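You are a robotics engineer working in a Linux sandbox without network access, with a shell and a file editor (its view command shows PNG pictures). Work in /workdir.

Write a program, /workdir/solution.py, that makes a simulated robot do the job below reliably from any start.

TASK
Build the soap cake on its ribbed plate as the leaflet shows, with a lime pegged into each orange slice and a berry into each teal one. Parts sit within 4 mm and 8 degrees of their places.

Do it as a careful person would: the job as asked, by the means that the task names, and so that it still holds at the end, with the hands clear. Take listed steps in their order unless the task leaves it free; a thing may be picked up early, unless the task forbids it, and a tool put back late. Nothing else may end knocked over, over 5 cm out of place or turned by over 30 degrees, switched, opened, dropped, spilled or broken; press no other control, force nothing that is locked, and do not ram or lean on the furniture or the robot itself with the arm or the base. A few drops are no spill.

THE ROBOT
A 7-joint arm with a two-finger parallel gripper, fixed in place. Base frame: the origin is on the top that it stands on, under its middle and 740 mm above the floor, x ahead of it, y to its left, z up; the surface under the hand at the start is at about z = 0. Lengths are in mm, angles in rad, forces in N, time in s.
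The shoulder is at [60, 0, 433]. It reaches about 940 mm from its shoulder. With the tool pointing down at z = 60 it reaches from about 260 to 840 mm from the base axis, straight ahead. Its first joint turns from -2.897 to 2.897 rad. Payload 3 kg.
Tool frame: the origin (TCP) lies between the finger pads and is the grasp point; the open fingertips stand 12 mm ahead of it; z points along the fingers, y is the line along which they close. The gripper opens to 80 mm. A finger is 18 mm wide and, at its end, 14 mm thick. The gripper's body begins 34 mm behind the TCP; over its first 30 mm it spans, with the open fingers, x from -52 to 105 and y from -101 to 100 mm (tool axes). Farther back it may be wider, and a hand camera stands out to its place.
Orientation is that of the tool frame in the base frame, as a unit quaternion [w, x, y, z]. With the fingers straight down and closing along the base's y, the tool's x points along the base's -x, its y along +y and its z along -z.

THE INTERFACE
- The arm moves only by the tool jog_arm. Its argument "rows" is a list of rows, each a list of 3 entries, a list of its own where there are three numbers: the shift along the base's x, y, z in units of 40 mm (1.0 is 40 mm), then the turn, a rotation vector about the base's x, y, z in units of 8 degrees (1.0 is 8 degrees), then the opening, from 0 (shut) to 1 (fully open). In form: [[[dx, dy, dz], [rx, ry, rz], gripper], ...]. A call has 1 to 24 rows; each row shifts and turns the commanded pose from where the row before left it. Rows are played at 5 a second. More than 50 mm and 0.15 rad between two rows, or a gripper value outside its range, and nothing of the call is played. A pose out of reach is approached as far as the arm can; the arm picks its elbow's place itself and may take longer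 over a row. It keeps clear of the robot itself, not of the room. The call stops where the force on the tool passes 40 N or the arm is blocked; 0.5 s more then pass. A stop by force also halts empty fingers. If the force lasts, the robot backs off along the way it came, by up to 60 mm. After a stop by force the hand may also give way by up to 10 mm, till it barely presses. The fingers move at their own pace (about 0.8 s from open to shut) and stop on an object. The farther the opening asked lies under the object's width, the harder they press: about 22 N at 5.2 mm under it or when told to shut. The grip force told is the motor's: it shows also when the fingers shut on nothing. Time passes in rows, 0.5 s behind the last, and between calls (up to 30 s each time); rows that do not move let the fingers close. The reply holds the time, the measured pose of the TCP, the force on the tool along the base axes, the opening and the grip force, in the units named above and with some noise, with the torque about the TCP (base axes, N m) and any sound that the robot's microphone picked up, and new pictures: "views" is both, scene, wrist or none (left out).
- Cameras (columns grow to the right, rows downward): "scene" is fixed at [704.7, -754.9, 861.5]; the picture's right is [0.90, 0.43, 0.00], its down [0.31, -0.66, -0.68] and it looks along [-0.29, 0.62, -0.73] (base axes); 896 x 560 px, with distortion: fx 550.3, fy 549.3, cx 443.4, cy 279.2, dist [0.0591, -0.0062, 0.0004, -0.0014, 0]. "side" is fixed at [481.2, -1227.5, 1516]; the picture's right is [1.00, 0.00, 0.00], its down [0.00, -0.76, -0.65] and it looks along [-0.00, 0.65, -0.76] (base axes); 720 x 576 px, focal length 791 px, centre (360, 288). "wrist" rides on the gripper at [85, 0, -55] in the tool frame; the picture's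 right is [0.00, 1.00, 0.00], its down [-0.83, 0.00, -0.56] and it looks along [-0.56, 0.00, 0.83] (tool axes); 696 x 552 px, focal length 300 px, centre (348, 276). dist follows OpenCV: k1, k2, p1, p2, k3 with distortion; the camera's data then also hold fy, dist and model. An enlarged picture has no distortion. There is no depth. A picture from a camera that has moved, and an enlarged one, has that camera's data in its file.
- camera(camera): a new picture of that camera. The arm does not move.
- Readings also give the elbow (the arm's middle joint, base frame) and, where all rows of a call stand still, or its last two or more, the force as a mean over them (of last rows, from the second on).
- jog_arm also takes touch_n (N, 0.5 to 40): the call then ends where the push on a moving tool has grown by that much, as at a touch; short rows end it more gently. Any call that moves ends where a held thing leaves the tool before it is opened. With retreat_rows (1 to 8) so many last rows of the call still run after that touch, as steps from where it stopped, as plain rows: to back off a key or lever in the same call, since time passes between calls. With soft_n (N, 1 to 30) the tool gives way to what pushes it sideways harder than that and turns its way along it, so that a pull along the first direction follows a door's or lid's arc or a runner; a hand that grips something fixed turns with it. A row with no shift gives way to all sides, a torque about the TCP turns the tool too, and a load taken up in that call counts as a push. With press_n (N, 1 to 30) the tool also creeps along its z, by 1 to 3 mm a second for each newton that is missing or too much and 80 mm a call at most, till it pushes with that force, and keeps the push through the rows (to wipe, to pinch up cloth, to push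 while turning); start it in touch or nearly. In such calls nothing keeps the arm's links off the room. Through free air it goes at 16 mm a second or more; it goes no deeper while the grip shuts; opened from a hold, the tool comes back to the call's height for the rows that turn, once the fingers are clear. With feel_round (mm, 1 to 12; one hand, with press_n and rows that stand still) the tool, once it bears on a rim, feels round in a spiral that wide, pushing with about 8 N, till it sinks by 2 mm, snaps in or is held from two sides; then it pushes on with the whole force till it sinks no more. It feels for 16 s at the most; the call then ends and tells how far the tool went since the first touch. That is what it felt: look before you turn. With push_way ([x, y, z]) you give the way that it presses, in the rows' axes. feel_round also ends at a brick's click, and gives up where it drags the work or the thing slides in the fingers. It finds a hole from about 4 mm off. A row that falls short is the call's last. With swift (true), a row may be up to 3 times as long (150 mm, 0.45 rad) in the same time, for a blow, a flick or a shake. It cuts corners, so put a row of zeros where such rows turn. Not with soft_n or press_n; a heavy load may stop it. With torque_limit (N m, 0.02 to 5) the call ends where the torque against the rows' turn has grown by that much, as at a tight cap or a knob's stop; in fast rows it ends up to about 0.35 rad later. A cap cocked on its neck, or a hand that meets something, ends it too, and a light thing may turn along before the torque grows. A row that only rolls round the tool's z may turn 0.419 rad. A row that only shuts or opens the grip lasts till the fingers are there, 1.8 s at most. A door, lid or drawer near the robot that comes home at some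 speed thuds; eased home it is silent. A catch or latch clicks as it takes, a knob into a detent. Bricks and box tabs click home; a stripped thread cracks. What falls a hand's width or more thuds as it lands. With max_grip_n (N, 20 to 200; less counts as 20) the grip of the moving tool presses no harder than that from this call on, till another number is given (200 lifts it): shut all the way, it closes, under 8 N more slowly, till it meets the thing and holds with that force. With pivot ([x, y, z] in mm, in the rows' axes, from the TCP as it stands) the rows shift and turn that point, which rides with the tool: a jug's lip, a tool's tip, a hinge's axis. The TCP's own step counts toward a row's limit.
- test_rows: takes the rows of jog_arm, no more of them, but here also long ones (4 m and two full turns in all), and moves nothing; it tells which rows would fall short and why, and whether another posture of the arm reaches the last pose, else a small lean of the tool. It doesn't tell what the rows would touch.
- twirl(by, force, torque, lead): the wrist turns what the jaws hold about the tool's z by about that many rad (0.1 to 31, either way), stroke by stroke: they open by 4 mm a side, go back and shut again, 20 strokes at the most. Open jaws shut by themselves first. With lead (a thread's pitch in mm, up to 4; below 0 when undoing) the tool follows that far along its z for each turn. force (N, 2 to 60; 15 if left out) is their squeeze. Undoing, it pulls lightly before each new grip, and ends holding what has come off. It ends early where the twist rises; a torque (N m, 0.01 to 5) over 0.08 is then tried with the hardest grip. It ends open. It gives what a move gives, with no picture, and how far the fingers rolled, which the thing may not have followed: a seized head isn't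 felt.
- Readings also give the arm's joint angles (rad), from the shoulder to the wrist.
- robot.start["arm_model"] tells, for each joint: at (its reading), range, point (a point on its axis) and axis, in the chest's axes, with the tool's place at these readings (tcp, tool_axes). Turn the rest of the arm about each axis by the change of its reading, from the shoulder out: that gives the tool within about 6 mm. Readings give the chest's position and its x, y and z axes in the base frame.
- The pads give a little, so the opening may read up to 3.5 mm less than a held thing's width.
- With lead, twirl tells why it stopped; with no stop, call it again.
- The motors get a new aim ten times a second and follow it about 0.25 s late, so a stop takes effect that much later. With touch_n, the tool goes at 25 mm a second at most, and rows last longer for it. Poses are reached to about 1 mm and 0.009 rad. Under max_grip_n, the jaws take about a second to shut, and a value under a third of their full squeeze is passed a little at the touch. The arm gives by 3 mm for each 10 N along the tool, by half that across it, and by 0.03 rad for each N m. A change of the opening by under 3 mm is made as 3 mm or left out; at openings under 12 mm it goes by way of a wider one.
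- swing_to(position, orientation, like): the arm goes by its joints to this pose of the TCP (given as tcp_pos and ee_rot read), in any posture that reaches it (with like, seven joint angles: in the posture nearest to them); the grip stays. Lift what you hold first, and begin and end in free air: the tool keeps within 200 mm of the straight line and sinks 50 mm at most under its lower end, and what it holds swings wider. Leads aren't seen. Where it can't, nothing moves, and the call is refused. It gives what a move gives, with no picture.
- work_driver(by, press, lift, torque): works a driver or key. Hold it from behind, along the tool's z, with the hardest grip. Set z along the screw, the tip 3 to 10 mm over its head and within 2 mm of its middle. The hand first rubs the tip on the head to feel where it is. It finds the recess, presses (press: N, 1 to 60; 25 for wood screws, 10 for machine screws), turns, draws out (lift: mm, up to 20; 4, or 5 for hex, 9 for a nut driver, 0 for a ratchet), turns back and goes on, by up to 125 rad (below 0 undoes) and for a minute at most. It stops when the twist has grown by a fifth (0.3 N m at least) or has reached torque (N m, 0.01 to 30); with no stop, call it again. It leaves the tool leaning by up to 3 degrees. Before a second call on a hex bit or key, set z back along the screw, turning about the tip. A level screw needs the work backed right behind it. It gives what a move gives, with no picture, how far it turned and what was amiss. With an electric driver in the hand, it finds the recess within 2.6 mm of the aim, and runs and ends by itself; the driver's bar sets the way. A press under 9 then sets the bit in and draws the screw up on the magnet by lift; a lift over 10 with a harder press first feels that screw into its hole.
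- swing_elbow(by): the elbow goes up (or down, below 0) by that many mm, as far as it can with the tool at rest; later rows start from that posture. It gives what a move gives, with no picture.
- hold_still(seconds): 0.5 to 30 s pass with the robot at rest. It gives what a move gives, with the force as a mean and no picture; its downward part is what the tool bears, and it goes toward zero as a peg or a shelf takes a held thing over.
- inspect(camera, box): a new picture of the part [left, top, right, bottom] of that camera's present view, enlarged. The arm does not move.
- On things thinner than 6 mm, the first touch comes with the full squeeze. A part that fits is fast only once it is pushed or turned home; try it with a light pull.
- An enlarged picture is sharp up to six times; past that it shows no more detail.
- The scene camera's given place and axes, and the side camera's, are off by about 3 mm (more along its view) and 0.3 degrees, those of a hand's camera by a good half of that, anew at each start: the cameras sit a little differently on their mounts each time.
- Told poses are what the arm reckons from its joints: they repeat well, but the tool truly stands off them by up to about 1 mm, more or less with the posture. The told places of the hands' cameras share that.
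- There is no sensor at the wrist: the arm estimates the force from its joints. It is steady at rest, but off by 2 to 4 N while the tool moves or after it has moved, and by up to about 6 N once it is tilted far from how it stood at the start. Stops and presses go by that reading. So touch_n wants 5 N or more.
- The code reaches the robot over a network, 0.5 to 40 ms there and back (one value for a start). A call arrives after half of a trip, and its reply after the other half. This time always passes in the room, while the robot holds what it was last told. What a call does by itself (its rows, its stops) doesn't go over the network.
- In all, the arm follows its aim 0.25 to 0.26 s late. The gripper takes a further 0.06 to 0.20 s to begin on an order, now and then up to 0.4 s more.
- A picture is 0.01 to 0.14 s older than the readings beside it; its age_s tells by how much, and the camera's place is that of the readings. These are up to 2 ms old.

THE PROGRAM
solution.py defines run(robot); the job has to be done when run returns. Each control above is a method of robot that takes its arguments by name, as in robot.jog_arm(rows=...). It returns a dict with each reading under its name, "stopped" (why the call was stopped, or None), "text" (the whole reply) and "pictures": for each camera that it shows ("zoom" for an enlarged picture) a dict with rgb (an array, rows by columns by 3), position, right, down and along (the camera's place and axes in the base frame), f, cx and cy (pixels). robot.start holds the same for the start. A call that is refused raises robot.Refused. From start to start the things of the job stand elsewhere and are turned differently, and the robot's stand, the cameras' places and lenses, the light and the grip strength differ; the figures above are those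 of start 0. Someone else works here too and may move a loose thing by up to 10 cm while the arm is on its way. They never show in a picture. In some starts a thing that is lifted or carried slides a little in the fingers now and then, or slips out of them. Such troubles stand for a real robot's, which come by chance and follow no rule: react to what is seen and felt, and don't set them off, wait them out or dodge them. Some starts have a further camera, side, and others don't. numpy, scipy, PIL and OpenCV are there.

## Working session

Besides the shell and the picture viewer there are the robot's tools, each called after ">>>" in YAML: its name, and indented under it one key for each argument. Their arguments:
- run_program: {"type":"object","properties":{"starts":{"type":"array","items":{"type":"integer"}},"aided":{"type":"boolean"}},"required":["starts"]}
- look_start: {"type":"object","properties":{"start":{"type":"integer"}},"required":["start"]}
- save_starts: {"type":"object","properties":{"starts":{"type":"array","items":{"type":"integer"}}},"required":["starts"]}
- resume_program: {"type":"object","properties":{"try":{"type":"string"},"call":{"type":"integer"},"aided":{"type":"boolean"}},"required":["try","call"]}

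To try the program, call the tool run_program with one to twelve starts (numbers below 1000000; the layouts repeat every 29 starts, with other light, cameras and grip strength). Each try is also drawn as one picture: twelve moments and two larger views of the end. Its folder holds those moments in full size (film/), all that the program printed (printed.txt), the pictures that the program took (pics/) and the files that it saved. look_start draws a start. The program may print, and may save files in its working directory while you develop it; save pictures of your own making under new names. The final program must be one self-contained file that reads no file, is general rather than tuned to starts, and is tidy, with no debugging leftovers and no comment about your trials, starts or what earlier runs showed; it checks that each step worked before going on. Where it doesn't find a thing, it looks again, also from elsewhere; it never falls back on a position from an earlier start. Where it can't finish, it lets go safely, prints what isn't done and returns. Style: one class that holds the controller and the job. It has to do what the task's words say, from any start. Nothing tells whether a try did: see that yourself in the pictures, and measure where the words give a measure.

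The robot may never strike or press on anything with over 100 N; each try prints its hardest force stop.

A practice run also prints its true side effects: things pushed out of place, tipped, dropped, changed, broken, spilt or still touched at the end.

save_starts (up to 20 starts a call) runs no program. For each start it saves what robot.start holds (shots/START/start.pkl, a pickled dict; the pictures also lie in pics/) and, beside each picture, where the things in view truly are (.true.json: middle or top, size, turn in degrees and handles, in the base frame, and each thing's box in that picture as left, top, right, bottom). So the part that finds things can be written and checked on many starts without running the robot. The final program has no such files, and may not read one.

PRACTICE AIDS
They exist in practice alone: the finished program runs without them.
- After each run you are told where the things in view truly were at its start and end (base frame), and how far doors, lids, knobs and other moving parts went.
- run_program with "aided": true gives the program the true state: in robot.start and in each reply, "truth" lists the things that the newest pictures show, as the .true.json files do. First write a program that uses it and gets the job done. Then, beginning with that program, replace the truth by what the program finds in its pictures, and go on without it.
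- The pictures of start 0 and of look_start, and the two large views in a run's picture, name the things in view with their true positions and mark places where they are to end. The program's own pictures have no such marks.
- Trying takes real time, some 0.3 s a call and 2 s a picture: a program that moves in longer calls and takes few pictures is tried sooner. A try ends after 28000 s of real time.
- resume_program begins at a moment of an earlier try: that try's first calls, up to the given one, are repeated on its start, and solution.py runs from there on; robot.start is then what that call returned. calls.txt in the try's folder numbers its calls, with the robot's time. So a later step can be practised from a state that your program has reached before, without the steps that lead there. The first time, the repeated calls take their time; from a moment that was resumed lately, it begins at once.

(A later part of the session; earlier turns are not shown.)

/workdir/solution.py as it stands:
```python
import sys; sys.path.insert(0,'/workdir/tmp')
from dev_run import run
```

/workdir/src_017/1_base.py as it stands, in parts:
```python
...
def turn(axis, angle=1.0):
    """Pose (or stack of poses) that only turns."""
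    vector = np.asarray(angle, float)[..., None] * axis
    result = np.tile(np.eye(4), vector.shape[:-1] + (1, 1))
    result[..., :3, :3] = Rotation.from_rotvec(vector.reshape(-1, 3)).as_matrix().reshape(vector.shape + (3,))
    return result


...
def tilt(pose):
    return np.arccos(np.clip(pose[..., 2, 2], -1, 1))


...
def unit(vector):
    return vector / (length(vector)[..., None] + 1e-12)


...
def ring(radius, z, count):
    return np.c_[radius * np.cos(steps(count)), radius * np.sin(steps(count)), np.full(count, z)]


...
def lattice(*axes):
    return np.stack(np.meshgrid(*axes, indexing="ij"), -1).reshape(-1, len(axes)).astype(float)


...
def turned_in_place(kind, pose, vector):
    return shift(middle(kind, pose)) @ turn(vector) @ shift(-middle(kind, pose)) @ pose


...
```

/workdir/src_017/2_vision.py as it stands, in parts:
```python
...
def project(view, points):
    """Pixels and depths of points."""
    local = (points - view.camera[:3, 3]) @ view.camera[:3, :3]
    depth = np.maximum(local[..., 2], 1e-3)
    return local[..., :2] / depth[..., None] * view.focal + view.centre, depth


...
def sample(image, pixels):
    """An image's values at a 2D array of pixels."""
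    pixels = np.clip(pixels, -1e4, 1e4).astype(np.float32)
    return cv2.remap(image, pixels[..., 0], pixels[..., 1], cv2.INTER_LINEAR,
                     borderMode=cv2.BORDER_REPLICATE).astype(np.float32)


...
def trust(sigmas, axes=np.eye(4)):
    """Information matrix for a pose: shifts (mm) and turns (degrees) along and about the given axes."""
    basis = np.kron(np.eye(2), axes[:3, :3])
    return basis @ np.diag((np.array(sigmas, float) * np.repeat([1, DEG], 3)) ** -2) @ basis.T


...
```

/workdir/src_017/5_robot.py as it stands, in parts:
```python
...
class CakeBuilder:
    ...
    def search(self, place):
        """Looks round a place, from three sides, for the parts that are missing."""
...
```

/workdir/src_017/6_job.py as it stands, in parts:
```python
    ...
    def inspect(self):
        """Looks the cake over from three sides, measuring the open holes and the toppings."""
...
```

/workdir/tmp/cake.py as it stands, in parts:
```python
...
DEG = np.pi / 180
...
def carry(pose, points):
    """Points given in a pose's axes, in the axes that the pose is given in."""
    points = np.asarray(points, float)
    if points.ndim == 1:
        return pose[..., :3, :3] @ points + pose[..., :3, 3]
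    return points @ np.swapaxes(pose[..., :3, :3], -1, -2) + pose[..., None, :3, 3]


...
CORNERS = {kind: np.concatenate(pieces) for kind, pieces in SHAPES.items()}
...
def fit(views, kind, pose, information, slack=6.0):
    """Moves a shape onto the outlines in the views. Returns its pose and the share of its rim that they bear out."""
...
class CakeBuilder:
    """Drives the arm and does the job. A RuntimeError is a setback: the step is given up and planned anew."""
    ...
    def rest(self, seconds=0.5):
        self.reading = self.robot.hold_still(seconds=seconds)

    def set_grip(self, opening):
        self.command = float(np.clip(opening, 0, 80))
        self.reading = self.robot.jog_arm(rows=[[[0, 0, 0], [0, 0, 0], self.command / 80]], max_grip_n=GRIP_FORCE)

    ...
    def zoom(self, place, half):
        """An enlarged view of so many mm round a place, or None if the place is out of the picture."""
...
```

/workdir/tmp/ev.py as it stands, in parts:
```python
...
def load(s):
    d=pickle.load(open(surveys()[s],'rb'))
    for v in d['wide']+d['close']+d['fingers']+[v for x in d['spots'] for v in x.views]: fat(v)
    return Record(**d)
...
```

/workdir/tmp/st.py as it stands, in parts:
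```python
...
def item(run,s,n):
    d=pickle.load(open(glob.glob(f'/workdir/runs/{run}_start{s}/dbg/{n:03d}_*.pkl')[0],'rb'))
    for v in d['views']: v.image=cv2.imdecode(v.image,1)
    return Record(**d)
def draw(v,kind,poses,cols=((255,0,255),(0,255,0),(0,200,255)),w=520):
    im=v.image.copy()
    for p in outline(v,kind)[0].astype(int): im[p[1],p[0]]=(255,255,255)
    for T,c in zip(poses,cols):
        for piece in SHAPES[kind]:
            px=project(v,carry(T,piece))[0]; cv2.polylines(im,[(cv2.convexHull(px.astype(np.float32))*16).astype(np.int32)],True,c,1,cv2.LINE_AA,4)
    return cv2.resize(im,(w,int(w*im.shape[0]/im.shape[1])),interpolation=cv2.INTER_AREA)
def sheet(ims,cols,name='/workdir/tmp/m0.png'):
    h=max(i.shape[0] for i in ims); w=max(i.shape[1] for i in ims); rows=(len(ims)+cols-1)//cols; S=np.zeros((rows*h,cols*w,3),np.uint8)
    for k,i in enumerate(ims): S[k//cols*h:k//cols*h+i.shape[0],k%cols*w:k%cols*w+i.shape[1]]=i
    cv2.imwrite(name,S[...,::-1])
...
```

```bash
cd /workdir && sed -n 352,372p runs/017_start15/calls.txt | cut -c1-220; ls runs/017_start15 runs/017_start15/film; ls runs/017_start15/pics | wc -l
```

```text
352 425.2 s jog_arm
353 426.5 s jog_arm
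354 427.5 s hold_still
355 427.6 s inspect
356 429.1 s jog_arm
357 432.1 s swing_to
358 435.0 s swing_to
359 436.1 s hold_still
360 436.1 s inspect
361 436.2 s test_rows
362 438.9 s jog_arm
363 441.4 s jog_arm
364 442.8 s jog_arm
365 445.7 s jog_arm
366 447.3 s jog_arm
367 449.4 s jog_arm
368 452.1 s swing_to
369 454.7 s swing_to
370 457.2 s swing_to
371 458.2 s hold_still
372 458.3 s camera
runs/017_start15:
cake_used.py
calls.txt
dbg
film
film.png
log.txt
pics
printed.txt
solution.py

runs/017_start15/film:
00_0s.png
01_35s.png
02_61s.png
03_99s.png
04_132s.png
05_185s.png
06_234s.png
07_324s.png
08_402s.png
09_553s.png
10_648s.png
11_754s.png
416
```

```bash
cd /workdir && cat > tmp/dev_watch.py <<'EOF'
"""resume probe: from a hover, repeat the pick's descent and closing with pictures"""
import sys; sys.path.insert(0,'/workdir/tmp')
import numpy as np, cv2
def run(robot):
    ims=[]
    def snap():
        p=robot.inspect(camera='wrist',box=[188,150,508,404+100])['pictures']['zoom']['rgb']; ims.append(cv2.resize(p,(348,330)))
    snap()
    for o in (0.9,0.8,0.74,0.7,0.0):
        r=robot.jog_arm(rows=[[[0,0,0],[0,0,0],o]],max_grip_n=25); print(o,r['width'],r['gripper_force'],r['stopped']); snap()
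    cv2.imwrite('/workdir/tmp/m0.png',np.vstack([np.hstack(ims[:3]),np.hstack(ims[3:6])])[...,::-1])
EOF
printf "import sys; sys.path.insert(0,'/workdir/tmp')\nfrom dev_watch import run\n" > solution.py
```

```text
(no output)
```

>>> resume_program:
  try: "017_start15"
  call: 364
  aided: true

```text
start 15: the program ran to its end; ended at 449 s after 11 calls; force stops 0; side effects: none; picture: runs/018_start15/film.png
truly, at the start (base frame, mm): lemongrass soap slice middle [486.0, 403.0, 20.0], turned -26.0 degrees; pegged soap lime middle [322.0, 152.0, 16.0], turned -37.0 degrees; mint soap slice middle [421.0, 253.0, 24.0], turned 3.0 degrees; soap berry middle [235.0, 61.0, 17.0], turned 129.0 degrees; lemongrass soap slice middle [810.0, 121.0, 29.0], turned -131.0 degrees; pegged soap lime middle [280.0, 83.0, 16.0], turned 73.0 degrees; mint soap slice middle [627.0, 369.0, 29.0], turned -132.0 degrees; soap berry middle [464.0, -22.0, 18.0], turned -62.0 degrees; lemongrass soap slice middle [730.0, 309.0, 29.0], turned 135.0 degrees; pegged soap lime middle [564.0, -51.0, 25.0], turned 103.0 degrees; mint soap slice middle [673.0, 75.0, 29.0], turned 113.0 degrees; soap berry middle [269.0, -202.0, 26.0], turned -46.0 degrees; lemongrass soap slice middle [603.0, 182.0, 29.0], turned 135.0 degrees; pegged soap lime middle [517.0, -115.0, 25.0], turned -156.0 degrees; mint soap slice middle [667.0, 246.0, 29.0], turned 135.0 degrees; soap berry middle [450.0, -175.0, 26.0], turned 55.0 degrees
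truly, at the end (base frame, mm): lemongrass soap slice middle [505.0, 46.0, 45.0], turned -45.0 degrees; pegged soap lime middle [322.0, 152.0, 16.0], turned -37.0 degrees; mint soap slice middle [521.0, 86.0, 45.0], turned -1.0 degrees; soap berry middle [235.0, 61.0, 17.0], turned 129.0 degrees; lemongrass soap slice middle [426.0, 126.0, 45.0], turned 136.0 degrees; pegged soap lime middle [280.0, 83.0, 16.0], turned 73.0 degrees; mint soap slice middle [465.0, 142.0, 45.0], turned 90.0 degrees; soap berry middle [464.0, -22.0, 18.0], turned -62.0 degrees; lemongrass soap slice middle [505.0, 127.0, 45.0], turned 45.0 degrees; pegged soap lime middle [564.0, -51.0, 25.0], turned 103.0 degrees; mint soap slice middle [465.0, 30.0, 45.0], turned -91.0 degrees; soap berry middle [269.0, -202.0, 26.0], turned -46.0 degrees; lemongrass soap slice middle [427.0, 47.0, 45.0], turned -135.0 degrees; pegged soap lime middle [517.0, -115.0, 25.0], turned -156.0 degrees; mint soap slice middle [409.0, 86.0, 45.0], turned -180.0 degrees; soap berry middle [450.0, -175.0, 26.0], turned 55.0 degrees
0.9 72.0 0.1 None
0.8 64.0 0.1 None
0.74 59.0 0.0 None
0.7 56.0 0.0 None
0.0 0.0 0.2 None
```

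View /workdir/tmp/m0.png

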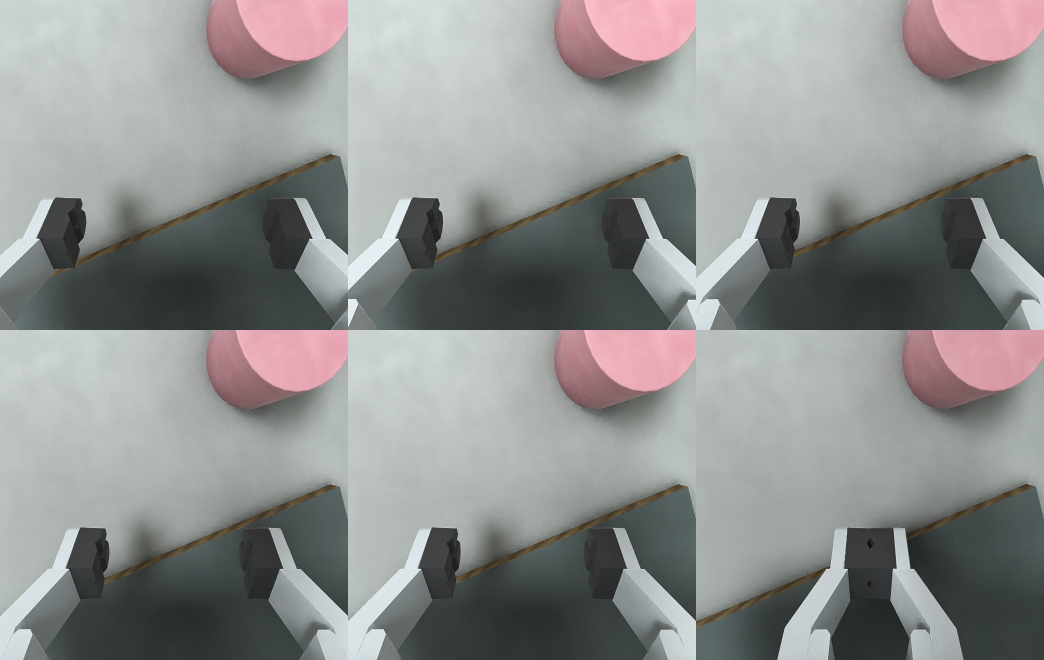

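```bash
cd /workdir && cat > tmp/dev_watch.py <<'EOF'
import sys; sys.path.insert(0,'/workdir/tmp')
import numpy as np, cv2, pickle, cake
from cake import *
def run(robot):
    b=CakeBuilder(robot); out=[]
    for o in (80,40,12):
        b.set_grip(o); b.rest(1.0)
        for side in (1,-1):
            v=b.zoom(carry(b.tool,[0,side*b.reading['width']/2,2]),16); out.append(v)
    pickle.dump(out,open('/workdir/tmp/pads.pkl','wb'))
EOF
```

```text
(no output)
```

>>> resume_program:
  try: "017_start15"
  call: 364
  aided: true

```text
start 15: the program crashed; ended at 443 s after 0 calls; force stops 0; side effects: none; picture: runs/019_start15/film.png
truly, at the start (base frame, mm): lemongrass soap slice middle [486.0, 403.0, 20.0], turned -26.0 degrees; pegged soap lime middle [322.0, 152.0, 16.0], turned -37.0 degrees; mint soap slice middle [421.0, 253.0, 24.0], turned 3.0 degrees; soap berry middle [235.0, 61.0, 17.0], turned 129.0 degrees; lemongrass soap slice middle [810.0, 121.0, 29.0], turned -131.0 degrees; pegged soap lime middle [280.0, 83.0, 16.0], turned 73.0 degrees; mint soap slice middle [627.0, 369.0, 29.0], turned -132.0 degrees; soap berry middle [464.0, -22.0, 18.0], turned -62.0 degrees; lemongrass soap slice middle [730.0, 309.0, 29.0], turned 135.0 degrees; pegged soap lime middle [564.0, -51.0, 25.0], turned 103.0 degrees; mint soap slice middle [673.0, 75.0, 29.0], turned 113.0 degrees; soap berry middle [269.0, -202.0, 26.0], turned -46.0 degrees; lemongrass soap slice middle [603.0, 182.0, 29.0], turned 135.0 degrees; pegged soap lime middle [517.0, -115.0, 25.0], turned -156.0 degrees; mint soap slice middle [667.0, 246.0, 29.0], turned 135.0 degrees; soap berry middle [450.0, -175.0, 26.0], turned 55.0 degrees
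truly, at the end (base frame, mm): lemongrass soap slice middle [505.0, 46.0, 45.0], turned -45.0 degrees; pegged soap lime middle [322.0, 152.0, 16.0], turned -37.0 degrees; mint soap slice middle [521.0, 86.0, 45.0], turned -1.0 degrees; soap berry middle [235.0, 61.0, 17.0], turned 129.0 degrees; lemongrass soap slice middle [426.0, 126.0, 45.0], turned 136.0 degrees; pegged soap lime middle [280.0, 83.0, 16.0], turned 73.0 degrees; mint soap slice middle [465.0, 142.0, 45.0], turned 90.0 degrees; lemongrass soap slice middle [505.0, 127.0, 45.0], turned 45.0 degrees; pegged soap lime middle [564.0, -51.0, 25.0], turned 103.0 degrees; mint soap slice middle [465.0, 30.0, 45.0], turned -91.0 degrees; lemongrass soap slice middle [427.0, 47.0, 45.0], turned -135.0 degrees; mint soap slice middle [409.0, 86.0, 45.0], turned -180.0 degrees; round rose soap middle [952.0, 313.0, 29.0], turned 151.0 degrees
Traceback (most recent call last):
  File "/workdir/tmp/dev_watch.py", line 5, in run
    b=CakeBuilder(robot); out=[]
  File "/workdir/tmp/cake.py", line 1073, in __init__
    self.mount = np.linalg.inv(self.tool) @ make_view(robot.start["pictures"]["wrist"]).told
                                                      ~~~~~~~~~~~~~~~~~~~~~~~^^^^^^^^^
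KeyError: 'wrist'
```

```bash
cd /workdir && sed -i 's/^    b=CakeBuilder(robot); out=\[\]/    robot.start["pictures"]=robot.camera(camera="wrist")["pictures"]; b=CakeBuilder(robot); out=[]/' tmp/dev_watch.py && sed -i "s/for o in (80,40,12):/b.glide(shift(Z*60)@b.tool)\n    for o in (80,40,12):/" tmp/dev_watch.py && cat tmp/dev_watch.py
```

```text
import sys; sys.path.insert(0,'/workdir/tmp')
import numpy as np, cv2, pickle, cake
from cake import *
def run(robot):
    robot.start["pictures"]=robot.camera(camera="wrist")["pictures"]; b=CakeBuilder(robot); out=[]
    b.glide(shift(Z*60)@b.tool)
    for o in (80,40,12):
        b.set_grip(o); b.rest(1.0)
        for side in (1,-1):
            v=b.zoom(carry(b.tool,[0,side*b.reading['width']/2,2]),16); out.append(v)
    pickle.dump(out,open('/workdir/tmp/pads.pkl','wb'))
```

>>> resume_program:
  try: "017_start15"
  call: 364
  aided: true

```text
start 15: the program ran to its end; ended at 453 s after 14 calls; force stops 0; side effects: none; picture: runs/020_start15/film.png
truly, at the start (base frame, mm): lemongrass soap slice middle [486.0, 403.0, 20.0], turned -26.0 degrees; pegged soap lime middle [322.0, 152.0, 16.0], turned -37.0 degrees; mint soap slice middle [421.0, 253.0, 24.0], turned 3.0 degrees; soap berry middle [235.0, 61.0, 17.0], turned 129.0 degrees; lemongrass soap slice middle [810.0, 121.0, 29.0], turned -131.0 degrees; pegged soap lime middle [280.0, 83.0, 16.0], turned 73.0 degrees; mint soap slice middle [627.0, 369.0, 29.0], turned -132.0 degrees; soap berry middle [464.0, -22.0, 18.0], turned -62.0 degrees; lemongrass soap slice middle [730.0, 309.0, 29.0], turned 135.0 degrees; pegged soap lime middle [564.0, -51.0, 25.0], turned 103.0 degrees; mint soap slice middle [673.0,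 75.0, 29.0], turned 113.0 degrees; soap berry middle [269.0, -202.0, 26.0], turned -46.0 degrees; lemongrass soap slice middle [603.0, 182.0, 29.0], turned 135.0 degrees; pegged soap lime middle [517.0, -115.0, 25.0], turned -156.0 degrees; mint soap slice middle [667.0, 246.0, 29.0], turned 135.0 degrees; soap berry middle [450.0, -175.0, 26.0], turned 55.0 degrees
truly, at the end (base frame, mm): lemongrass soap slice middle [505.0, 46.0, 45.0], turned -45.0 degrees; pegged soap lime middle [322.0, 152.0, 16.0], turned -37.0 degrees; mint soap slice middle [521.0, 86.0, 45.0], turned -1.0 degrees; soap berry middle [235.0, 61.0, 17.0], turned 129.0 degrees; lemongrass soap slice middle [426.0, 126.0, 45.0], turned 136.0 degrees; pegged soap lime middle [280.0, 83.0, 16.0], turned 73.0 degrees; mint soap slice middle [465.0, 142.0, 45.0], turned 90.0 degrees; lemongrass soap slice middle [505.0, 127.0, 45.0], turned 45.0 degrees; pegged soap lime middle [564.0, -51.0, 25.0], turned 103.0 degrees; mint soap slice middle [465.0, 30.0, 45.0], turned -91.0 degrees; soap berry middle [269.0, -202.0, 26.0], turned -46.0 degrees; lemongrass soap slice middle [427.0, 47.0, 45.0], turned -135.0 degrees; pegged soap lime middle [517.0, -115.0, 25.0], turned -156.0 degrees; mint soap slice middle [409.0, 86.0, 45.0], turned -180.0 degrees; round rose soap middle [952.0, 313.0, 29.0], turned 151.0 degrees
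```

```bash
cd /workdir/tmp && cat > p1.py <<'EOF'
from st import *
vs=pickle.load(open('pads.pkl','rb')); ims=[]
for v,side in zip(vs[:4],(1,-1,1,-1)):
    # rectify on the pad plane y = side*opening/2
    xs=np.arange(-14,14,0.06); zs=np.arange(-16,16,0.06)
    P=lattice(xs,[side*v.opening/2],zs).reshape(len(xs),len(zs),3)
    im=sample(v.image,project(v,carry(v.tool,P.reshape(-1,3)))[0].reshape(len(xs),len(zs),2))
    im=np.clip(255*(im/255)**0.55*1.2,0,255).astype(np.uint8).copy()
    for x in(-9,0,9): cv2.line(im,(0,int((x+14)/.06)),(12,int((x+14)/.06)),(255,0,0))
    for z in(-5,0,12): cv2.line(im,(int((z+16)/.06),0),(int((z+16)/.06),12),(255,0,0))
    raw=np.clip(255*(v.image/255)**0.55*1.2,0,255).astype(np.uint8)
    ims.append(cv2.resize(raw,(440,350)))
sheet(ims+[cv2.resize(np.clip(255*(v.image/255)**0.55*1.2,0,255).astype(np.uint8),(440,350)) for v in vs[4:]],3)
EOF
python p1.py
```

```text
(no output)
```

View /workdir/tmp/m0.png

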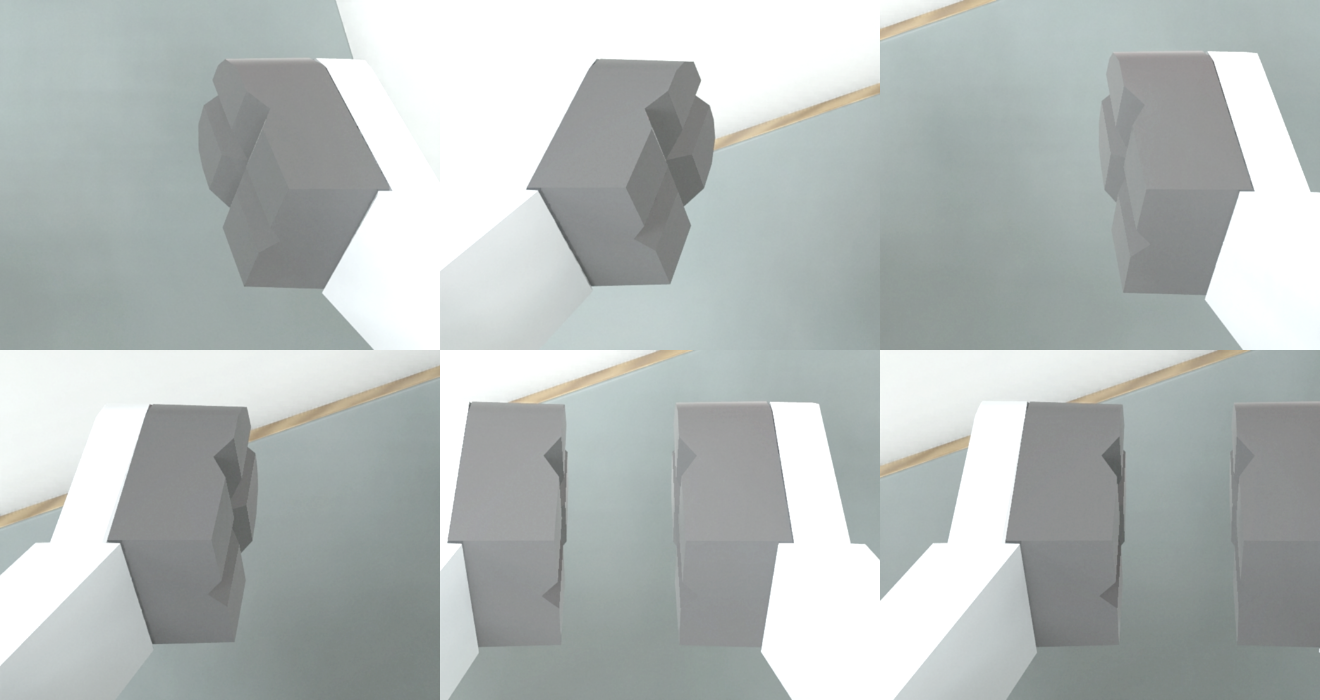

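```bash
cd /workdir && for s in 4 13 18 19; do awk '/PICK/{p=($0~/PICK lime/ && $0~/w46/); if(p){match($0,/ t[0-9]+ /); t=substr($0,RSTART,RLENGTH)}} p&&/closed/{printf "%s:%s ", t,$3} END{print ""}' runs/017_start$s/log.txt; done; python tmp/lg.py 017 18 -a 633 760 | cut -c1-150;  python tmp/lg.py 017 4 -a 445 625 | cut -c1-150 | head -40
```

```text
 t95 :46.0  t95 :46.0  t98 :46.0  t100 :46.0  t100 :45.6  t99 :46.0  t101 :46.0  t100 :46.0 
 t96 :45.8  t99 :45.8  t100 :45.8  t99 :45.8  t100 :45.8  t100 :45.5  t100 :45.8  t99 :45.8  t101 :45.8  t100 :45.8  t102 :45.8  t100 :45.8  t100 :45.8  t102 :45.8  t101 :45.8 
 t0 :46.0  t95 :46.0  t93 :46.0  t93 :46.0  t93 :46.0  t93 :46.0  t93 :46.0  t94 :46.0  t94 :46.0  t93 :46.0  t94 :46.0  t93 :46.0  t93 :46.0  t93 :46.0  t93 :46.0  t93 :46.0 
 t93 :46.1  t93 :46.1  t93 :46.1  t93 :46.1  t93 :0.0  t94 :46.1  t93 :46.1  t93 :46.1  t93 :46.1  t93 :46.1  t93 :46.1  t93 :45.9  t93 :46.1  t93 :46.1 
 633 fit confirm lime #88 d [-0. 1. 0.1] r [ 0.5 -0.4 -0.1] sup 1.04
 633 PICK lime [ 156.8 -124.9 25.6] t0 h-50 cost 4.1 w46/72 [ 159. -128. 30.] lean 35 cam 35 sl -0 way [ 39. -47.] -> [507. 45. 53.] t5 l30 3s #89 cal
 641 fit pick lime #90 d [ 1. -0.1 0. ] r [0. 0. 0.1] sup 1.05
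 649 descend to 0.0 short 0.2 err [0.8 0.2] 0.4deg F [-0.4 1.3 2.1]
 651 closed 46.0 25.4
 654 fit check_load lime #91 d [-0.5 0.2 0.1] r [ 0.1 -0.1 -0. ] sup 0.99
 658 fit check_load lime #92 d [-0.2 -0. 0.3] r [-0.2 0.6 0.2] sup 1.02
 658 hole measure_hole #93 [ 0.8 -0.3 0. ]
 664 descend [509. 45. 74.] lean 29 cam 29 sl 0 to 6.0 short 6.2 err [ 0.2 -0.1] 0.5deg F [ 0.2 1.5 -0.2]
 668 fit confirm lime #94 d [ 0.6 -0.4 0.4] r [ 1.2 4. -0.8] sup 1.06
 668 PICK lime [507. 45.1 68.9] t1 h-16 cost 0.6 w13/23 [507. 45. 85.] lean 1 cam -0 sl -1 -> [508. 45. 52.] t0 l0 1s #95 call 518
 675 fit pick lime #96 d [-0.6 0.6 0.1] r [ 0.1 0.1 -0. ] sup 1.01
 680 descend to 0.0 short 0.5 err [ 0.4 -0.5] 0.4deg F [ 0.1 -0.3 3.4]
 681 closed 11.2 20.5
 684 fit check_load lime #97 d [ 0.1 0.2 -0.1] r [-0.2 -1.4 0. ] sup 0.60
 688 fit check_load lime #98 d [0. 0.1 0.1] r [-0.2 -0.3 0.1] sup 0.59
 688 hole measure_hole #99 [-0. 0.1 -0. ]
 694 descend [508. 45. 85.] lean 2 cam 2 sl -0 to -0.7 short 0.5 err [-0.4 0.2] 0.3deg F [-1. 0.7 3.3]
 698 fit confirm lime #100 d [0.3 0.1 0.1] r [-0.7 -0.8 -0.6] sup 1.05
 698 PICK lime [ 454.9 -159. 17. ] t95 h105 cost 3.2 w46/54 [ 451. -157. 26.] lean 5 cam 2 sl 4 -> [560. 271. 17.] t92 l1 17s #101 call 542
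 717 fit pick lime #102 d [-0.3 -0. 0.1] r [-0. -0. 0.1] sup 1.10
 723 descend to 0.0 short 0.5 err [ 0.1 -0.3] 0.6deg F [0.1 0.4 1.1]
 725 closed 46.0 21.3
 728 fit check_load lime #103 d [-0.3 0.1 0.2] r [ 0.1 -0.7 -0. ] sup 0.96
 733 fit check_load lime #104 d [-0.3 -0.1 0.2] r [ 0.2 -0.4 0.3] sup 0.99
 740 descend [567. 278. 26.] lean 1 cam 1 sl 1 to -0.7 short 0.6 err [ 0.7 -0.2] 0.2deg F [-0.7 -0.4 4.1]
 760 rec lime [571.5 282.6 16.9] t93 h-85 sup 1.08 n3 #105
 760 PICK lime [571.5 282.6 16.9] t93 h-85 cost 1.7 w46/72 [571. 283. 26.] lean 4 cam 1 sl -4 -> [560. 271. 17.] t92 l1 15s #106 call 577
 445 hole measure_hole #65 [ 0.1 -0.2 -0.4]
 445 hole measure_hole #66 [-0.4 0.3 -0.3]
 445 hole measure_hole #67 [ 0.4 -0. -0.3]
 445 hole measure_hole #68 [ 0.2 0.2 -0.3]
 445 hole measure_hole #69 [ 0.4 0.1 -0.3]
 445 hole measure_hole #70 [ 0.3 0.1 -0.2]
 445 hole measure_hole #71 [ 0.4 0. -0.3]
 445 hole measure_hole #72 [ 0.2 -0.3 -0.2]
 445 hole measure_hole #73 [ 0. -0.1 -0. ]
 445 PICK lime [525. -51.5 25.3] t0 h-125 cost 0.0 w13/39 [525. -52. 41.] lean 0 cam 0 sl 0 -> [542. 163. 53.] t0 l0 0s #74 call 366
 454 fit pick lime #75 d [0.1 0.2 0. ] r [-0. -0. -0.] sup 1.06
 461 descend to 0.0 short 0.1 err [0.2 0.5] 0.3deg F [-0.7 0.4 0.2]
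 463 closed 10.9 21.4
 466 fit check_load lime #76 d [ 0.6 -0.3 0.1] r [ 0.6 -2.1 -0.1] sup 0.60
 469 fit check_load lime #77 d [0.4 1.5 0.1] r [-0.7 -0.3 0.5] sup 0.55
 469 hole measure_hole #78 [0.1 0.1 0. ]
 474 descend [544. 163. 85.] lean 2 cam 2 sl -0 to -0.7 short 12.0 err [ 0.5 -0.8] 0.3deg F [0. 0.8 0. ] STOP
 476 fit check_load lime #79 d [0.3 0.3 0.2] r [-0.8 0.7 0.1] sup 0.50
 479 descend [546. 165. 85.] lean 2 cam 2 sl -1 to -0.7 short 12.0 err [0. 0.7] 0.3deg F [-0.3 -0.7 -0.4] STOP
 481 fit check_load lime #80 d [0.3 0.3 0.2] r [-0.6 0.6 -0.2] sup 0.54
 484 descend [543. 162. 85.] lean 2 cam 1 sl -1 to -0.7 short 11.7 err [0.2 0.3] 0.2deg F [-0.3 -0.3 -0.6] STOP
 485 fit check_load lime #81 d [-0. 0.7 -0.1] r [-0.4 0.2 0. ] sup 0.47
 488 descend [544. 164. 85.] lean 2 cam 1 sl -2 to -0.7 short 11.4 err [ 0.4 -0.2] 0.2deg F [-0.6 0.3 0.6] STOP
 490 fit check_load lime #82 d [-0.1 0.3 -0. ] r [-0.4 0.2 -0.2] sup 0.41
 493 descend [547. 161. 85.] lean 2 cam 1 sl -2 to -0.7 short 10.3 err [0.3 0.3] 0.3deg F [-0.4 0.1 0.9] STOP
 495 fit check_load lime #83 d [-0.1 0.5 -0.1] r [-0.3 -0. 0.1] sup 0.37
 498 descend [548. 165. 85.] lean 3 cam 1 sl -3 to -0.7 short 10.7 err [0. 0.6] 0.5deg F [0.4 0.1 1.2] STOP
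 501 fit check_load lime #84 d [-0. 0.2 -0. ] r [-0.3 0. 0.1] sup 0.36
 504 descend [543. 159. 85.] lean 3 cam 1 sl -3 to -0.7 short 11.0 err [0.3 0.3] 0.1deg F [-0.3 0.8 1.1] STOP
 506 fit check_load lime #85 d [-0. 0. -0.] r [-0.3 0.2 0. ] sup 0.36
 507 ### Setback: a lime part does not go into its place.
 510 fit check_load lime #86 d [ 0.1 -0. -0. ] r [-0.3 -0.1 0.1] sup 0.36
 510 hole measure_hole #87 [-0.2 0.1 -0. ]
 514 descend [463. 80. 85.] lean 3 cam 1 sl -3 to -0.7 short 10.8 err [-0.7 -0.4] 0.3deg F [-0.7 0.2 0.3] STOP
 516 fit check_load lime #88 d [-0.1 0.1 -0. ] r [-0.2 0.3 0.1] sup 0.36
 519 descend [464. 81. 85.] lean 4 cam 0 sl -4 to -0.7 short 10.7 err [ 0.5 -0.1] 0.3deg F [0.4 0. 1.5] STOP
 520 fit check_load lime #89 d [ 0. 0. -0.] r [-0.2 0.1 0.1] sup 0.35
 523 descend [461. 79. 85.] lean 4 cam 0 sl -4 to -0.7 short 10.9 err [-0.1 0.4] 0.2deg F [0.3 0.6 2.4] STOP
 525 fit check_load lime #90 d [-0.1 -0. -0. ] r [-0.3 0.3 0. ] sup 0.35
 528 descend [461. 81. 85.] lean 4 cam 0 sl -4 to -0.7 short 10.9 err [ 0.1 -0.2] 0.3deg F [-0.7 -0.6 1.1] STOP
```

```bash
cd /workdir/tmp && python st.py 017 4#76 4#77 4#79 4#83 4#86 18#97
```

```text
(no output)
```

View /workdir/tmp/m0.png

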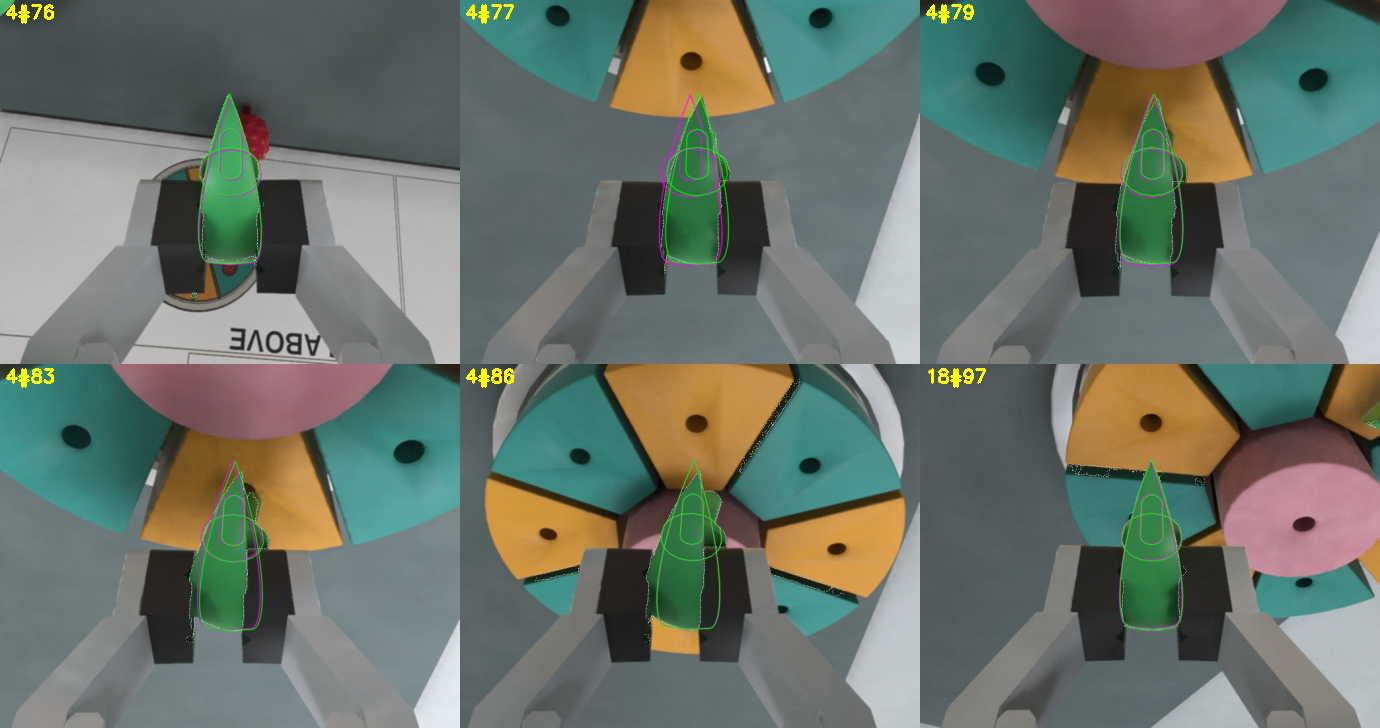

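```bash
cd /workdir/tmp && cat > p2.py <<'EOF'
from st import *
import re,os
for run,ss in (('017',(4,13,18,19)),('015',(2,11,12,17,21,22,6,27))):
  for s in ss:
    out=[]
    for f in sorted(glob.glob(f'/workdir/runs/{run}_start{s}/dbg/*_rec.pkl'))[:60]:
        d=pickle.load(open(f,'rb'))
        if d['kind']=='lime' and tilt(d['after'])>.5:
            T=d['after']; tips=np.sort(carry(T,[[0,23,12.8],[0,-23,12.8]])[:,2]); low=carry(T,CORNERS['lime'])[:,2].min()
            out.append(f"t{np.degrees(tilt(T)):.0f} r{abs(np.degrees(np.arcsin(T[2,1]))):.0f} {tips[0]-low:.1f}/{tips[1]-low:.1f} z{low:.1f}")
    print(s,' | '.join(out[:6]))
# hull rests
P=CORNERS['lime']
for com in (19,20,21):
  print(com,[(r,t,round(float((carry(turn(Y,t*DEG)@turn(Z,r*DEG),[0,0,com])[2]-carry(turn(Y,t*DEG)@turn(Z,r*DEG),P)[:,2].min())),2)) for r in (0,4,8,12,16,20,25,30) for t in [min(np.arange(80,115,.5),key=lambda t:carry(turn(Y,t*DEG)@turn(Z,r*DEG),[0,0,com])[2]-carry(turn(Y,t*DEG)@turn(Z,r*DEG),P)[:,2].min()).item()]])
EOF
python p2.py
```

```text
4 t97 r3 7.6/9.8 z7.0 | t94 r4 6.1/9.5 z9.1 | t94 r4 6.4/9.7 z9.4 | t94 r4 6.3/9.8 z9.3 | t95 r4 6.4/9.8 z9.1 | t95 r4 6.5/9.8 z9.0
13 t96 r4 6.9/10.2 z7.4 | t99 r4 7.7/10.9 z7.3 | t100 r4 8.2/11.4 z6.6 | t99 r4 7.8/11.1 z6.8 | t100 r4 8.1/11.4 z6.6 | t100 r4 8.1/11.5 z6.8
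18 t95 r4 6.4/9.8 z9.2 | t93 r4 6.1/9.3 z9.4 | t93 r4 6.0/9.3 z9.7 | t93 r4 6.0/9.4 z9.5 | t93 r4 5.9/9.3 z9.4 | t93 r4 6.0/9.4 z9.7
19 t93 r4 5.8/9.2 z9.4 | t93 r4 6.0/9.2 z9.5 | t93 r4 5.9/9.3 z9.2 | t93 r4 6.0/9.2 z9.3 | t93 r4 6.0/9.3 z9.1 | t93 r4 6.0/9.4 z9.2
2 t95 r4 6.5/9.8 z8.5
11 t96 r5 6.6/10.3 z7.7
12 t93 r4 5.7/9.3 z9.1 | t94 r4 6.3/9.6 z8.8 | t94 r4 6.2/9.7 z9.6 | t94 r4 6.3/9.8 z9.5 | t94 r4 6.3/9.7 z8.8 | t95 r4 6.3/9.8 z8.7
17 t96 r4 6.9/10.0 z8.4
21 t85 r15 1.3/13.0 z1.3 | t100 r4 8.2/11.3 z6.3 | t99 r3 8.0/10.7 z6.5 | t100 r3 8.2/10.9 z6.2 | t92 r4 5.7/9.0 z9.8 | t93 r4 5.7/9.2 z9.3
22 t124 r6 13.5/18.4 z-0.1 | t92 r5 5.6/9.2 z9.8 | t93 r4 5.8/9.2 z10.0 | t94 r4 6.2/9.5 z9.8 | t94 r4 6.3/9.5 z9.9 | t94 r4 6.2/9.6 z9.6
6 t127 r8 13.4/20.0 z-0.4
27 t123 r7 13.0/18.9 z0.4 | t169 r11 15.0/24.1 z9.5 | t168 r12 15.0/24.1 z9.7
19 [(0, 92.5, 7.0), (4, 92.0, 7.02), (8, 90.0, 7.13), (12, 87.5, 7.37), (16, 83.0, 7.9), (20, 80.0, 9.07), (25, 81.5, 10.79), (30, 83.5, 12.43)]
20 [(0, 92.5, 6.95), (4, 92.0, 6.99), (8, 90.0, 7.13), (12, 87.5, 7.42), (16, 83.0, 8.03), (20, 82.0, 9.24), (25, 85.0, 10.92), (30, 88.0, 12.5)]
21 [(0, 92.5, 6.91), (4, 92.0, 6.95), (8, 90.0, 7.13), (12, 87.5, 7.46), (16, 83.0, 8.15), (20, 82.0, 9.38), (25, 85.0, 11.01), (30, 88.0, 12.54)]
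```

```bash
cd /workdir/tmp && grep "rec lime" ../runs/017_start13/log.txt | sed -n 6,7p; grep "rec lime" ../runs/017_start18/log.txt | sed -n 5p; python st.py 017 13#101 18#105
```

```text
   704   rec lime [669.2 175.5  16.1] t99 h-141 sup 1.02 n3 #96
   770   rec lime [570.  285.6  15.8] t100 h-157 sup 1.02 n3 #101
   760   rec lime [571.5 282.6  16.9] t93 h-85 sup 1.08 n3 #105
```

View /workdir/tmp/m0.png

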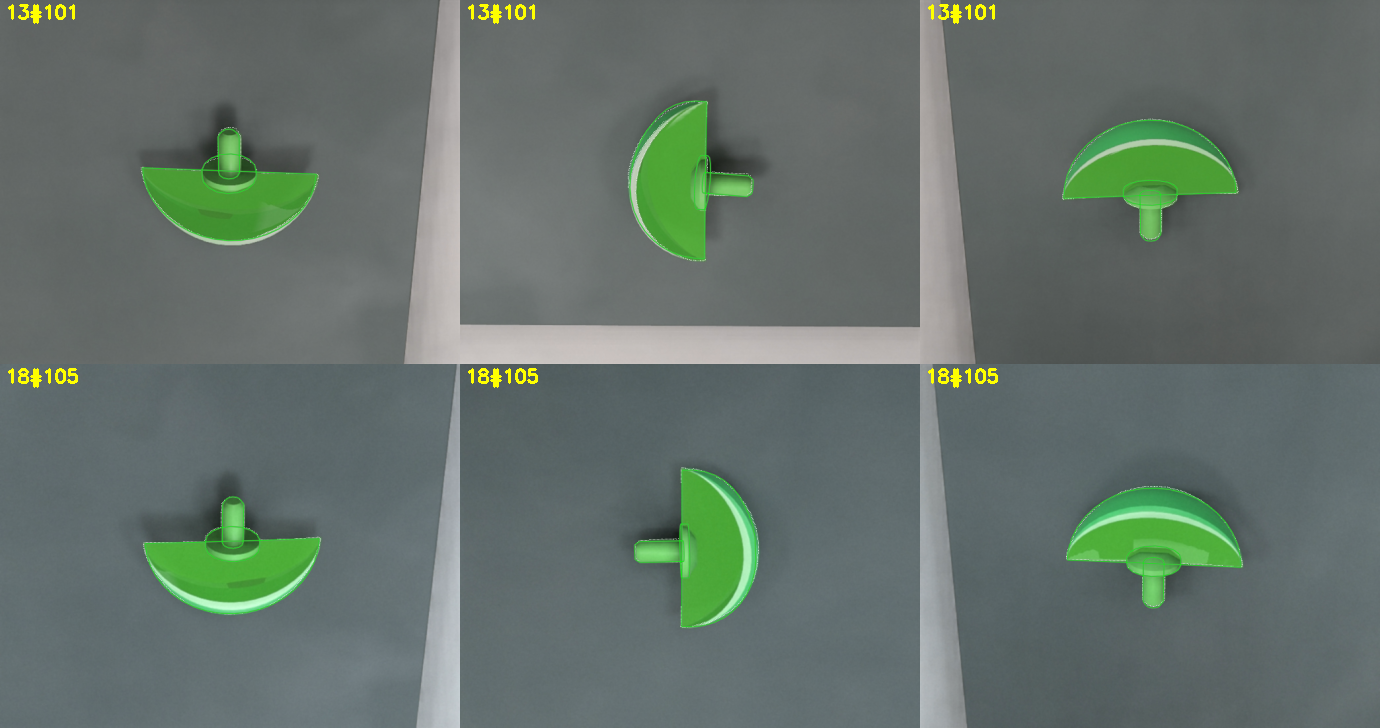

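```bash
cd /workdir/tmp && cat > p3.py <<'EOF'
from st import *
import re
for run,s in (('017',13),('017',4),('017',18),('015',21)):
    ns=[int(re.search(r'#(\d+)',l)[1]) for l in open(f'/workdir/runs/{run}_start{s}/log.txt') if re.search(r'rec lime .* t(9\d|10\d) ',l)]
    for n in ns[1:3]+ns[-1:]*(s==4):
        d=item(run,s,n); T=d.after; out=[]
        for t in (88,93,97,101,105):
            ax=unit(np.cross(Z,T[:3,2])); G=turned_in_place('lime',T,ax*(t*DEG-tilt(T)))
            P,sup=fit(d.views,'lime',G,trust([3,3,3,.01,.01,10]),2.0)
            out.append(f"t{t} s{sup:.3f} low{carry(P,CORNERS['lime'])[:,2].min():.1f} tip{carry(P,[0,0,12.8])[2]:.1f}")
        print(s,n,f'{np.degrees(tilt(T)):.0f}',' | '.join(out))
EOF
python p3.py; grep -A8 "PICK lime" ../runs/017_start13/log.txt | grep -E "check_load|fit pick" | sed -n 7,18p | cut -c1-110
```

```text
13 96 99 t88 s0.935 low10.2 tip17.4 | t93 s0.979 low9.4 tip17.0 | t97 s1.009 low7.7 tip16.5 | t101 s1.005 low6.9 tip17.0 | t105 s0.975 low6.3 tip17.5
13 101 100 t88 s0.933 low9.8 tip17.0 | t93 s0.988 low9.0 tip16.6 | t97 s1.026 low7.1 tip15.9 | t101 s1.022 low6.5 tip16.6 | t105 s0.987 low6.1 tip17.3
4 105 94 t88 s1.014 low8.9 tip16.1 | t93 s1.069 low9.2 tip16.8 | t97 s1.053 low8.5 tip17.4 | t101 s0.973 low7.6 tip17.7 | t105 s0.866 low6.7 tip17.9
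4 131 94 t88 s1.037 low9.5 tip16.7 | t93 s1.086 low9.5 tip17.1 | t97 s1.087 low8.9 tip17.8 | t101 s1.021 low8.3 tip18.3 | t105 s0.926 low7.6 tip18.8
4 197 99 t88 s0.937 low9.7 tip16.9 | t93 s0.988 low8.9 tip16.5 | t97 s1.017 low7.3 tip16.1 | t101 s1.015 low6.5 tip16.5 | t105 s0.985 low6.1 tip17.3
18 105 93 t88 s1.063 low9.4 tip16.6 | t93 s1.096 low9.5 tip17.0 | t97 s1.085 low8.7 tip17.6 | t101 s1.028 low7.9 tip17.9 | t105 s0.954 low7.2 tip18.4
18 110 93 t88 s1.059 low9.7 tip16.9 | t93 s1.099 low9.7 tip17.3 | t97 s1.081 low9.0 tip17.9 | t101 s1.015 low8.2 tip18.2 | t105 s0.927 low7.3 tip18.5
21 84 99 t88 s0.915 low9.6 tip16.8 | t93 s0.978 low8.5 tip16.0 | t97 s1.013 low6.8 tip15.6 | t101 s1.003 low6.4 tip16.4 | t105 s0.956 low6.1 tip17.3
21 87 100 t88 s0.890 low9.5 tip16.7 | t93 s0.943 low8.8 tip16.3 | t97 s0.983 low6.7 tip15.5 | t101 s0.983 low6.1 tip16.1 | t105 s0.947 low6.1 tip17.2
   667   fit pick lime #95 d [0.5 0.6 0.1] r [-0.   0.1  0. ] sup 1.04
   736   fit pick lime #98 d [ 0.5  0.6 -0.1] r [-0.   0.1  0. ] sup 1.03
   746   fit check_load lime #99 d [ 0.2 -0.1 -0.4] r [-0.1 -2.9  0.5] sup 0.99
   749   fit check_load lime #100 d [ 0.1 -0.  -0.1] r [ 0.  -0.5  0.1] sup 0.99
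   784   fit pick lime #103 d [0.3 0.4 0. ] r [-0.  -0.  -0.1] sup 1.05
   834   fit pick lime #106 d [ 0.6  0.3 -0. ] r [ 0.   0.  -0.1] sup 1.06
   883   fit pick lime #109 d [0.3 0.4 0. ] r [-0. -0. -0.] sup 1.05
   938   fit pick lime #112 d [0.3 0.1 0.1] r [ 0.  -0.   0.1] sup 1.07
   987   fit pick lime #115 d [0.3 0.4 0. ] r [-0.  -0.  -0.1] sup 1.05
  1042   fit pick lime #118 d [ 0.8  0.1 -0. ] r [-0.  0. -0.] sup 1.07
  1109   fit pick lime #121 d [ 0.4  0.5 -0. ] r [-0.  0. -0.] sup 1.07
  1119   fit check_load lime #122 d [-0.  -0.1 -0.9] r [ 0.4 -5.5 -0.2] sup 0.99
```

```bash
cd /workdir && python tmp/lg.py 017 10 -a 625 700 | cut -c1-140 | grep -v "fit inspect"; python tmp/lg.py 017 10 -a 860 880 | cut -c1-140; python tmp/lg.py 017 10 -a 1041 1200 | cut -c1-140| grep -v "fit inspect"
```

```text
 628 fit check_load core #82 d [ 0.2 -0.1 0. ] r [0.1 0.3 0.2] sup 0.84
 638 descend [468. 87. 82.] lean 37 cam 37 sl 0 to -0.7 short 0.2 err [-0.3 0.2] 0.3deg F [ 0.1 -1.2 3.2] STOP
 641 hole confirm #83 [-0.3 0.3 -0. ]
 641 INSPECT
 659 hole measure_hole #84 [ 0.2 -0.5 -0.3]
 659 hole measure_hole #85 [ 0.1 -0.4 -0.2]
 659 hole measure_hole #86 [ 0.2 -0.1 -0.3]
 659 hole measure_hole #87 [-0.2 0.1 -0.2]
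 659 hole measure_hole #88 [-0.1 -0.1 -0.2]
 659 hole measure_hole #89 [-0. -0.1 -0.2]
 659 hole measure_hole #90 [ 0.1 -0.4 2. ]
 659 hole measure_hole #91 [ 0.2 -0.3 -0.2]
 659 hole measure_hole #92 [-0.5 0.1 0. ]
 659 PICK core [464.3 86.8 53.9] t0 h175 cost 0.0 w54/80 [464. 87. 80.] lean 0 cam 0 sl 0 -> [670. 176. 9.] t0 l0 2s #93 call 523
 666 fit pick core #94 d [0.5 0.2 0.2] r [ 0. -0. -0.3] sup 0.65
 672 descend to 0.0 short 0.3 err [ 0.6 -0.6] 0.5deg F [ 0.3 -1.4 2. ]
 674 closed 54.0 22.4
 677 fit check_load core #95 d [ 0.2 0.5 -0.5] r [ 0.1 0.1 -0. ] sup 0.94
 680 fit check_load core #96 d [ 0.1 -0. 0.1] r [ 0.1 -0.1 0.1] sup 0.93
 686 descend [670. 176. 64.] lean 0 cam -0 sl -0 to -0.7 short 1.1 err [ 0.7 -0.1] 0.3deg F [-0.4 -2.1 2. ]
 700 rec core [670.6 175.9 37.8] t0 h-3 sup 1.01 n3 #97
 700 PICK orange [503. 48.5 47. ] t0 h-45 cost 1.0 w53/63 [503. 48. 55.] lean 0 cam 0 sl 0 -> [505. 47. 25.] t0 l0 1s #98 call 554
 861 fit check_load lime #131 d [-0.4 0. -0.4] r [ 0.1 -0.7 0. ] sup 0.50
 869 fit check_load lime #132 d [ 0.3 -0. 0.2] r [0. 0.5 0.2] sup 0.52
 869 hole measure_hole #133 None
 874 descend [507. 43. 85.] lean 15 cam 15 sl 0 to -0.7 short -0.3 err [ 0.2 -0.4] 0.3deg F [-0.1 0.2 3.9]
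 878 fit confirm lime #134 d [ 0.6 -0.2 -0.2] r [-0.5 -0.5 -0.1] sup 1.04
 878 PICK lime [ 217.1 -159. 25.6] t0 h-66 cost 0.9 w13/39 [ 218. -158. 41.] lean 25 cam 25 sl -0 -> [424. 127. 53.] t0 l25 1s #135 call 690
 1041 fit confirm berry #164 d [-0.1 -0.3 0.4] r [ 0.6 -0.1 -1. ] sup 0.94
 1041 PICK cream [ 265.2 -228.3 23.7] t124 h48 cost 8.1 w32/42 [ 263. -231. 34.] lean 64 cam 64 sl -0 -> [465. 86. 71.] t5 l55 1s #165 call 
 1048 fit pick cream #166 d [-0.3 -0. 0. ] r [-0. 0. -0.6] sup 0.96
 1054 descend to 0.0 short -0.2 err [ 0. -0.1] 0.2deg F [ 0.8 -1.9 1.8]
 1055 closed 30.2 22.3
 1058 fit check_load cream #167 d [-0.2 0.1 -0.2] r [-0. -0.4 -0. ] sup 0.78
 1067 fit check_load cream #168 d [-0.2 -0. 0. ] r [ 0. -0. -0.1] sup 0.69
 1067 hole measure_hole #169 [-0.9 0.8 0. ]
 1072 descend [470. 80. 91.] lean 55 cam -55 sl -0 to 7.0 short 13.0 err [ 0.1 -0. ] 0.4deg F [ 1. -2.8 3.6] STOP
 1074 fit check_load cream #170 d [-0.2 -0.1 0.1] r [-0.1 0. 0.1] sup 0.51
 1076 descend [468. 82. 90.] lean 55 cam -55 sl -0 to 7.0 short 13.1 err [ 0.3 -0.7] 0.4deg F [-0.4 -2. 2. ] STOP
 1078 fit check_load cream #171 d [-1.4 0.1 0.7] r [ 0.1 2.6 -0.2] sup 0.61
 1081 descend [472. 77. 89.] lean 57 cam -57 sl 0 to 7.0 short 8.0 err [-0.1 -0.1] 0.3deg F [ 0.1 -0.5 4.6]
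 1084 fit confirm cream #172 d [-0.5 0.1 1.8] r [-1.6 -1.2 0.2] sup 0.77
 1084 INSPECT
 1100 hole measure_hole #181 None
 1100 SEARCH [465. 86. 65.] {'core': 1}
 1128 rec core [465.5 86.6 53.8] t179 h-165 sup 0.50 n3 #182
 1140 rec core [465.7 86.5 53.6] t179 h-157 sup 0.55 n3 #184
 1140 ### Setback: no grasp for any core part.
 1157 rec core [465.5 86.2 54. ] t180 h63 sup 0.56 n3 #186
 1157 ### Setback: no grasp for any core part.
 1174 rec core [465.5 86.3 54.1] t180 h62 sup 0.56 n3 #188
 1174 ### Setback: no grasp for any core part.
 1186 rec core [465.6 86.6 53.8] t179 h-153 sup 0.55 n3 #190
 1186 ### Setback: no grasp for any core part.
```

```bash
cd /workdir/tmp && python - <<'EOF'
from st import *
ims=[]
def add(n,k=None):
    d=item('017',10,n)
    for v in (d.views if k is None else [d.views[k]]):
        if hasattr(d,'kind'): im=draw(v,d.kind,[d.before,d.after],w=440)
        else:
            im=v.image.copy(); cv2.polylines(im,[project(v,d.place+ring(3.7,0,24))[0].astype(np.int32)],True,(255,0,255)); im=cv2.resize(im,(440,349))
        cv2.putText(im,f'#{n}',(5,18),0,0.6,(255,255,0),2); ims.append(im)
add(90,0); add(133); add(168,0) if 0 else None
for n in (170,171): add(n,0)
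add(181,0); add(181,1)
sheet(ims,3)
EOF
```

```text
(no output)
```

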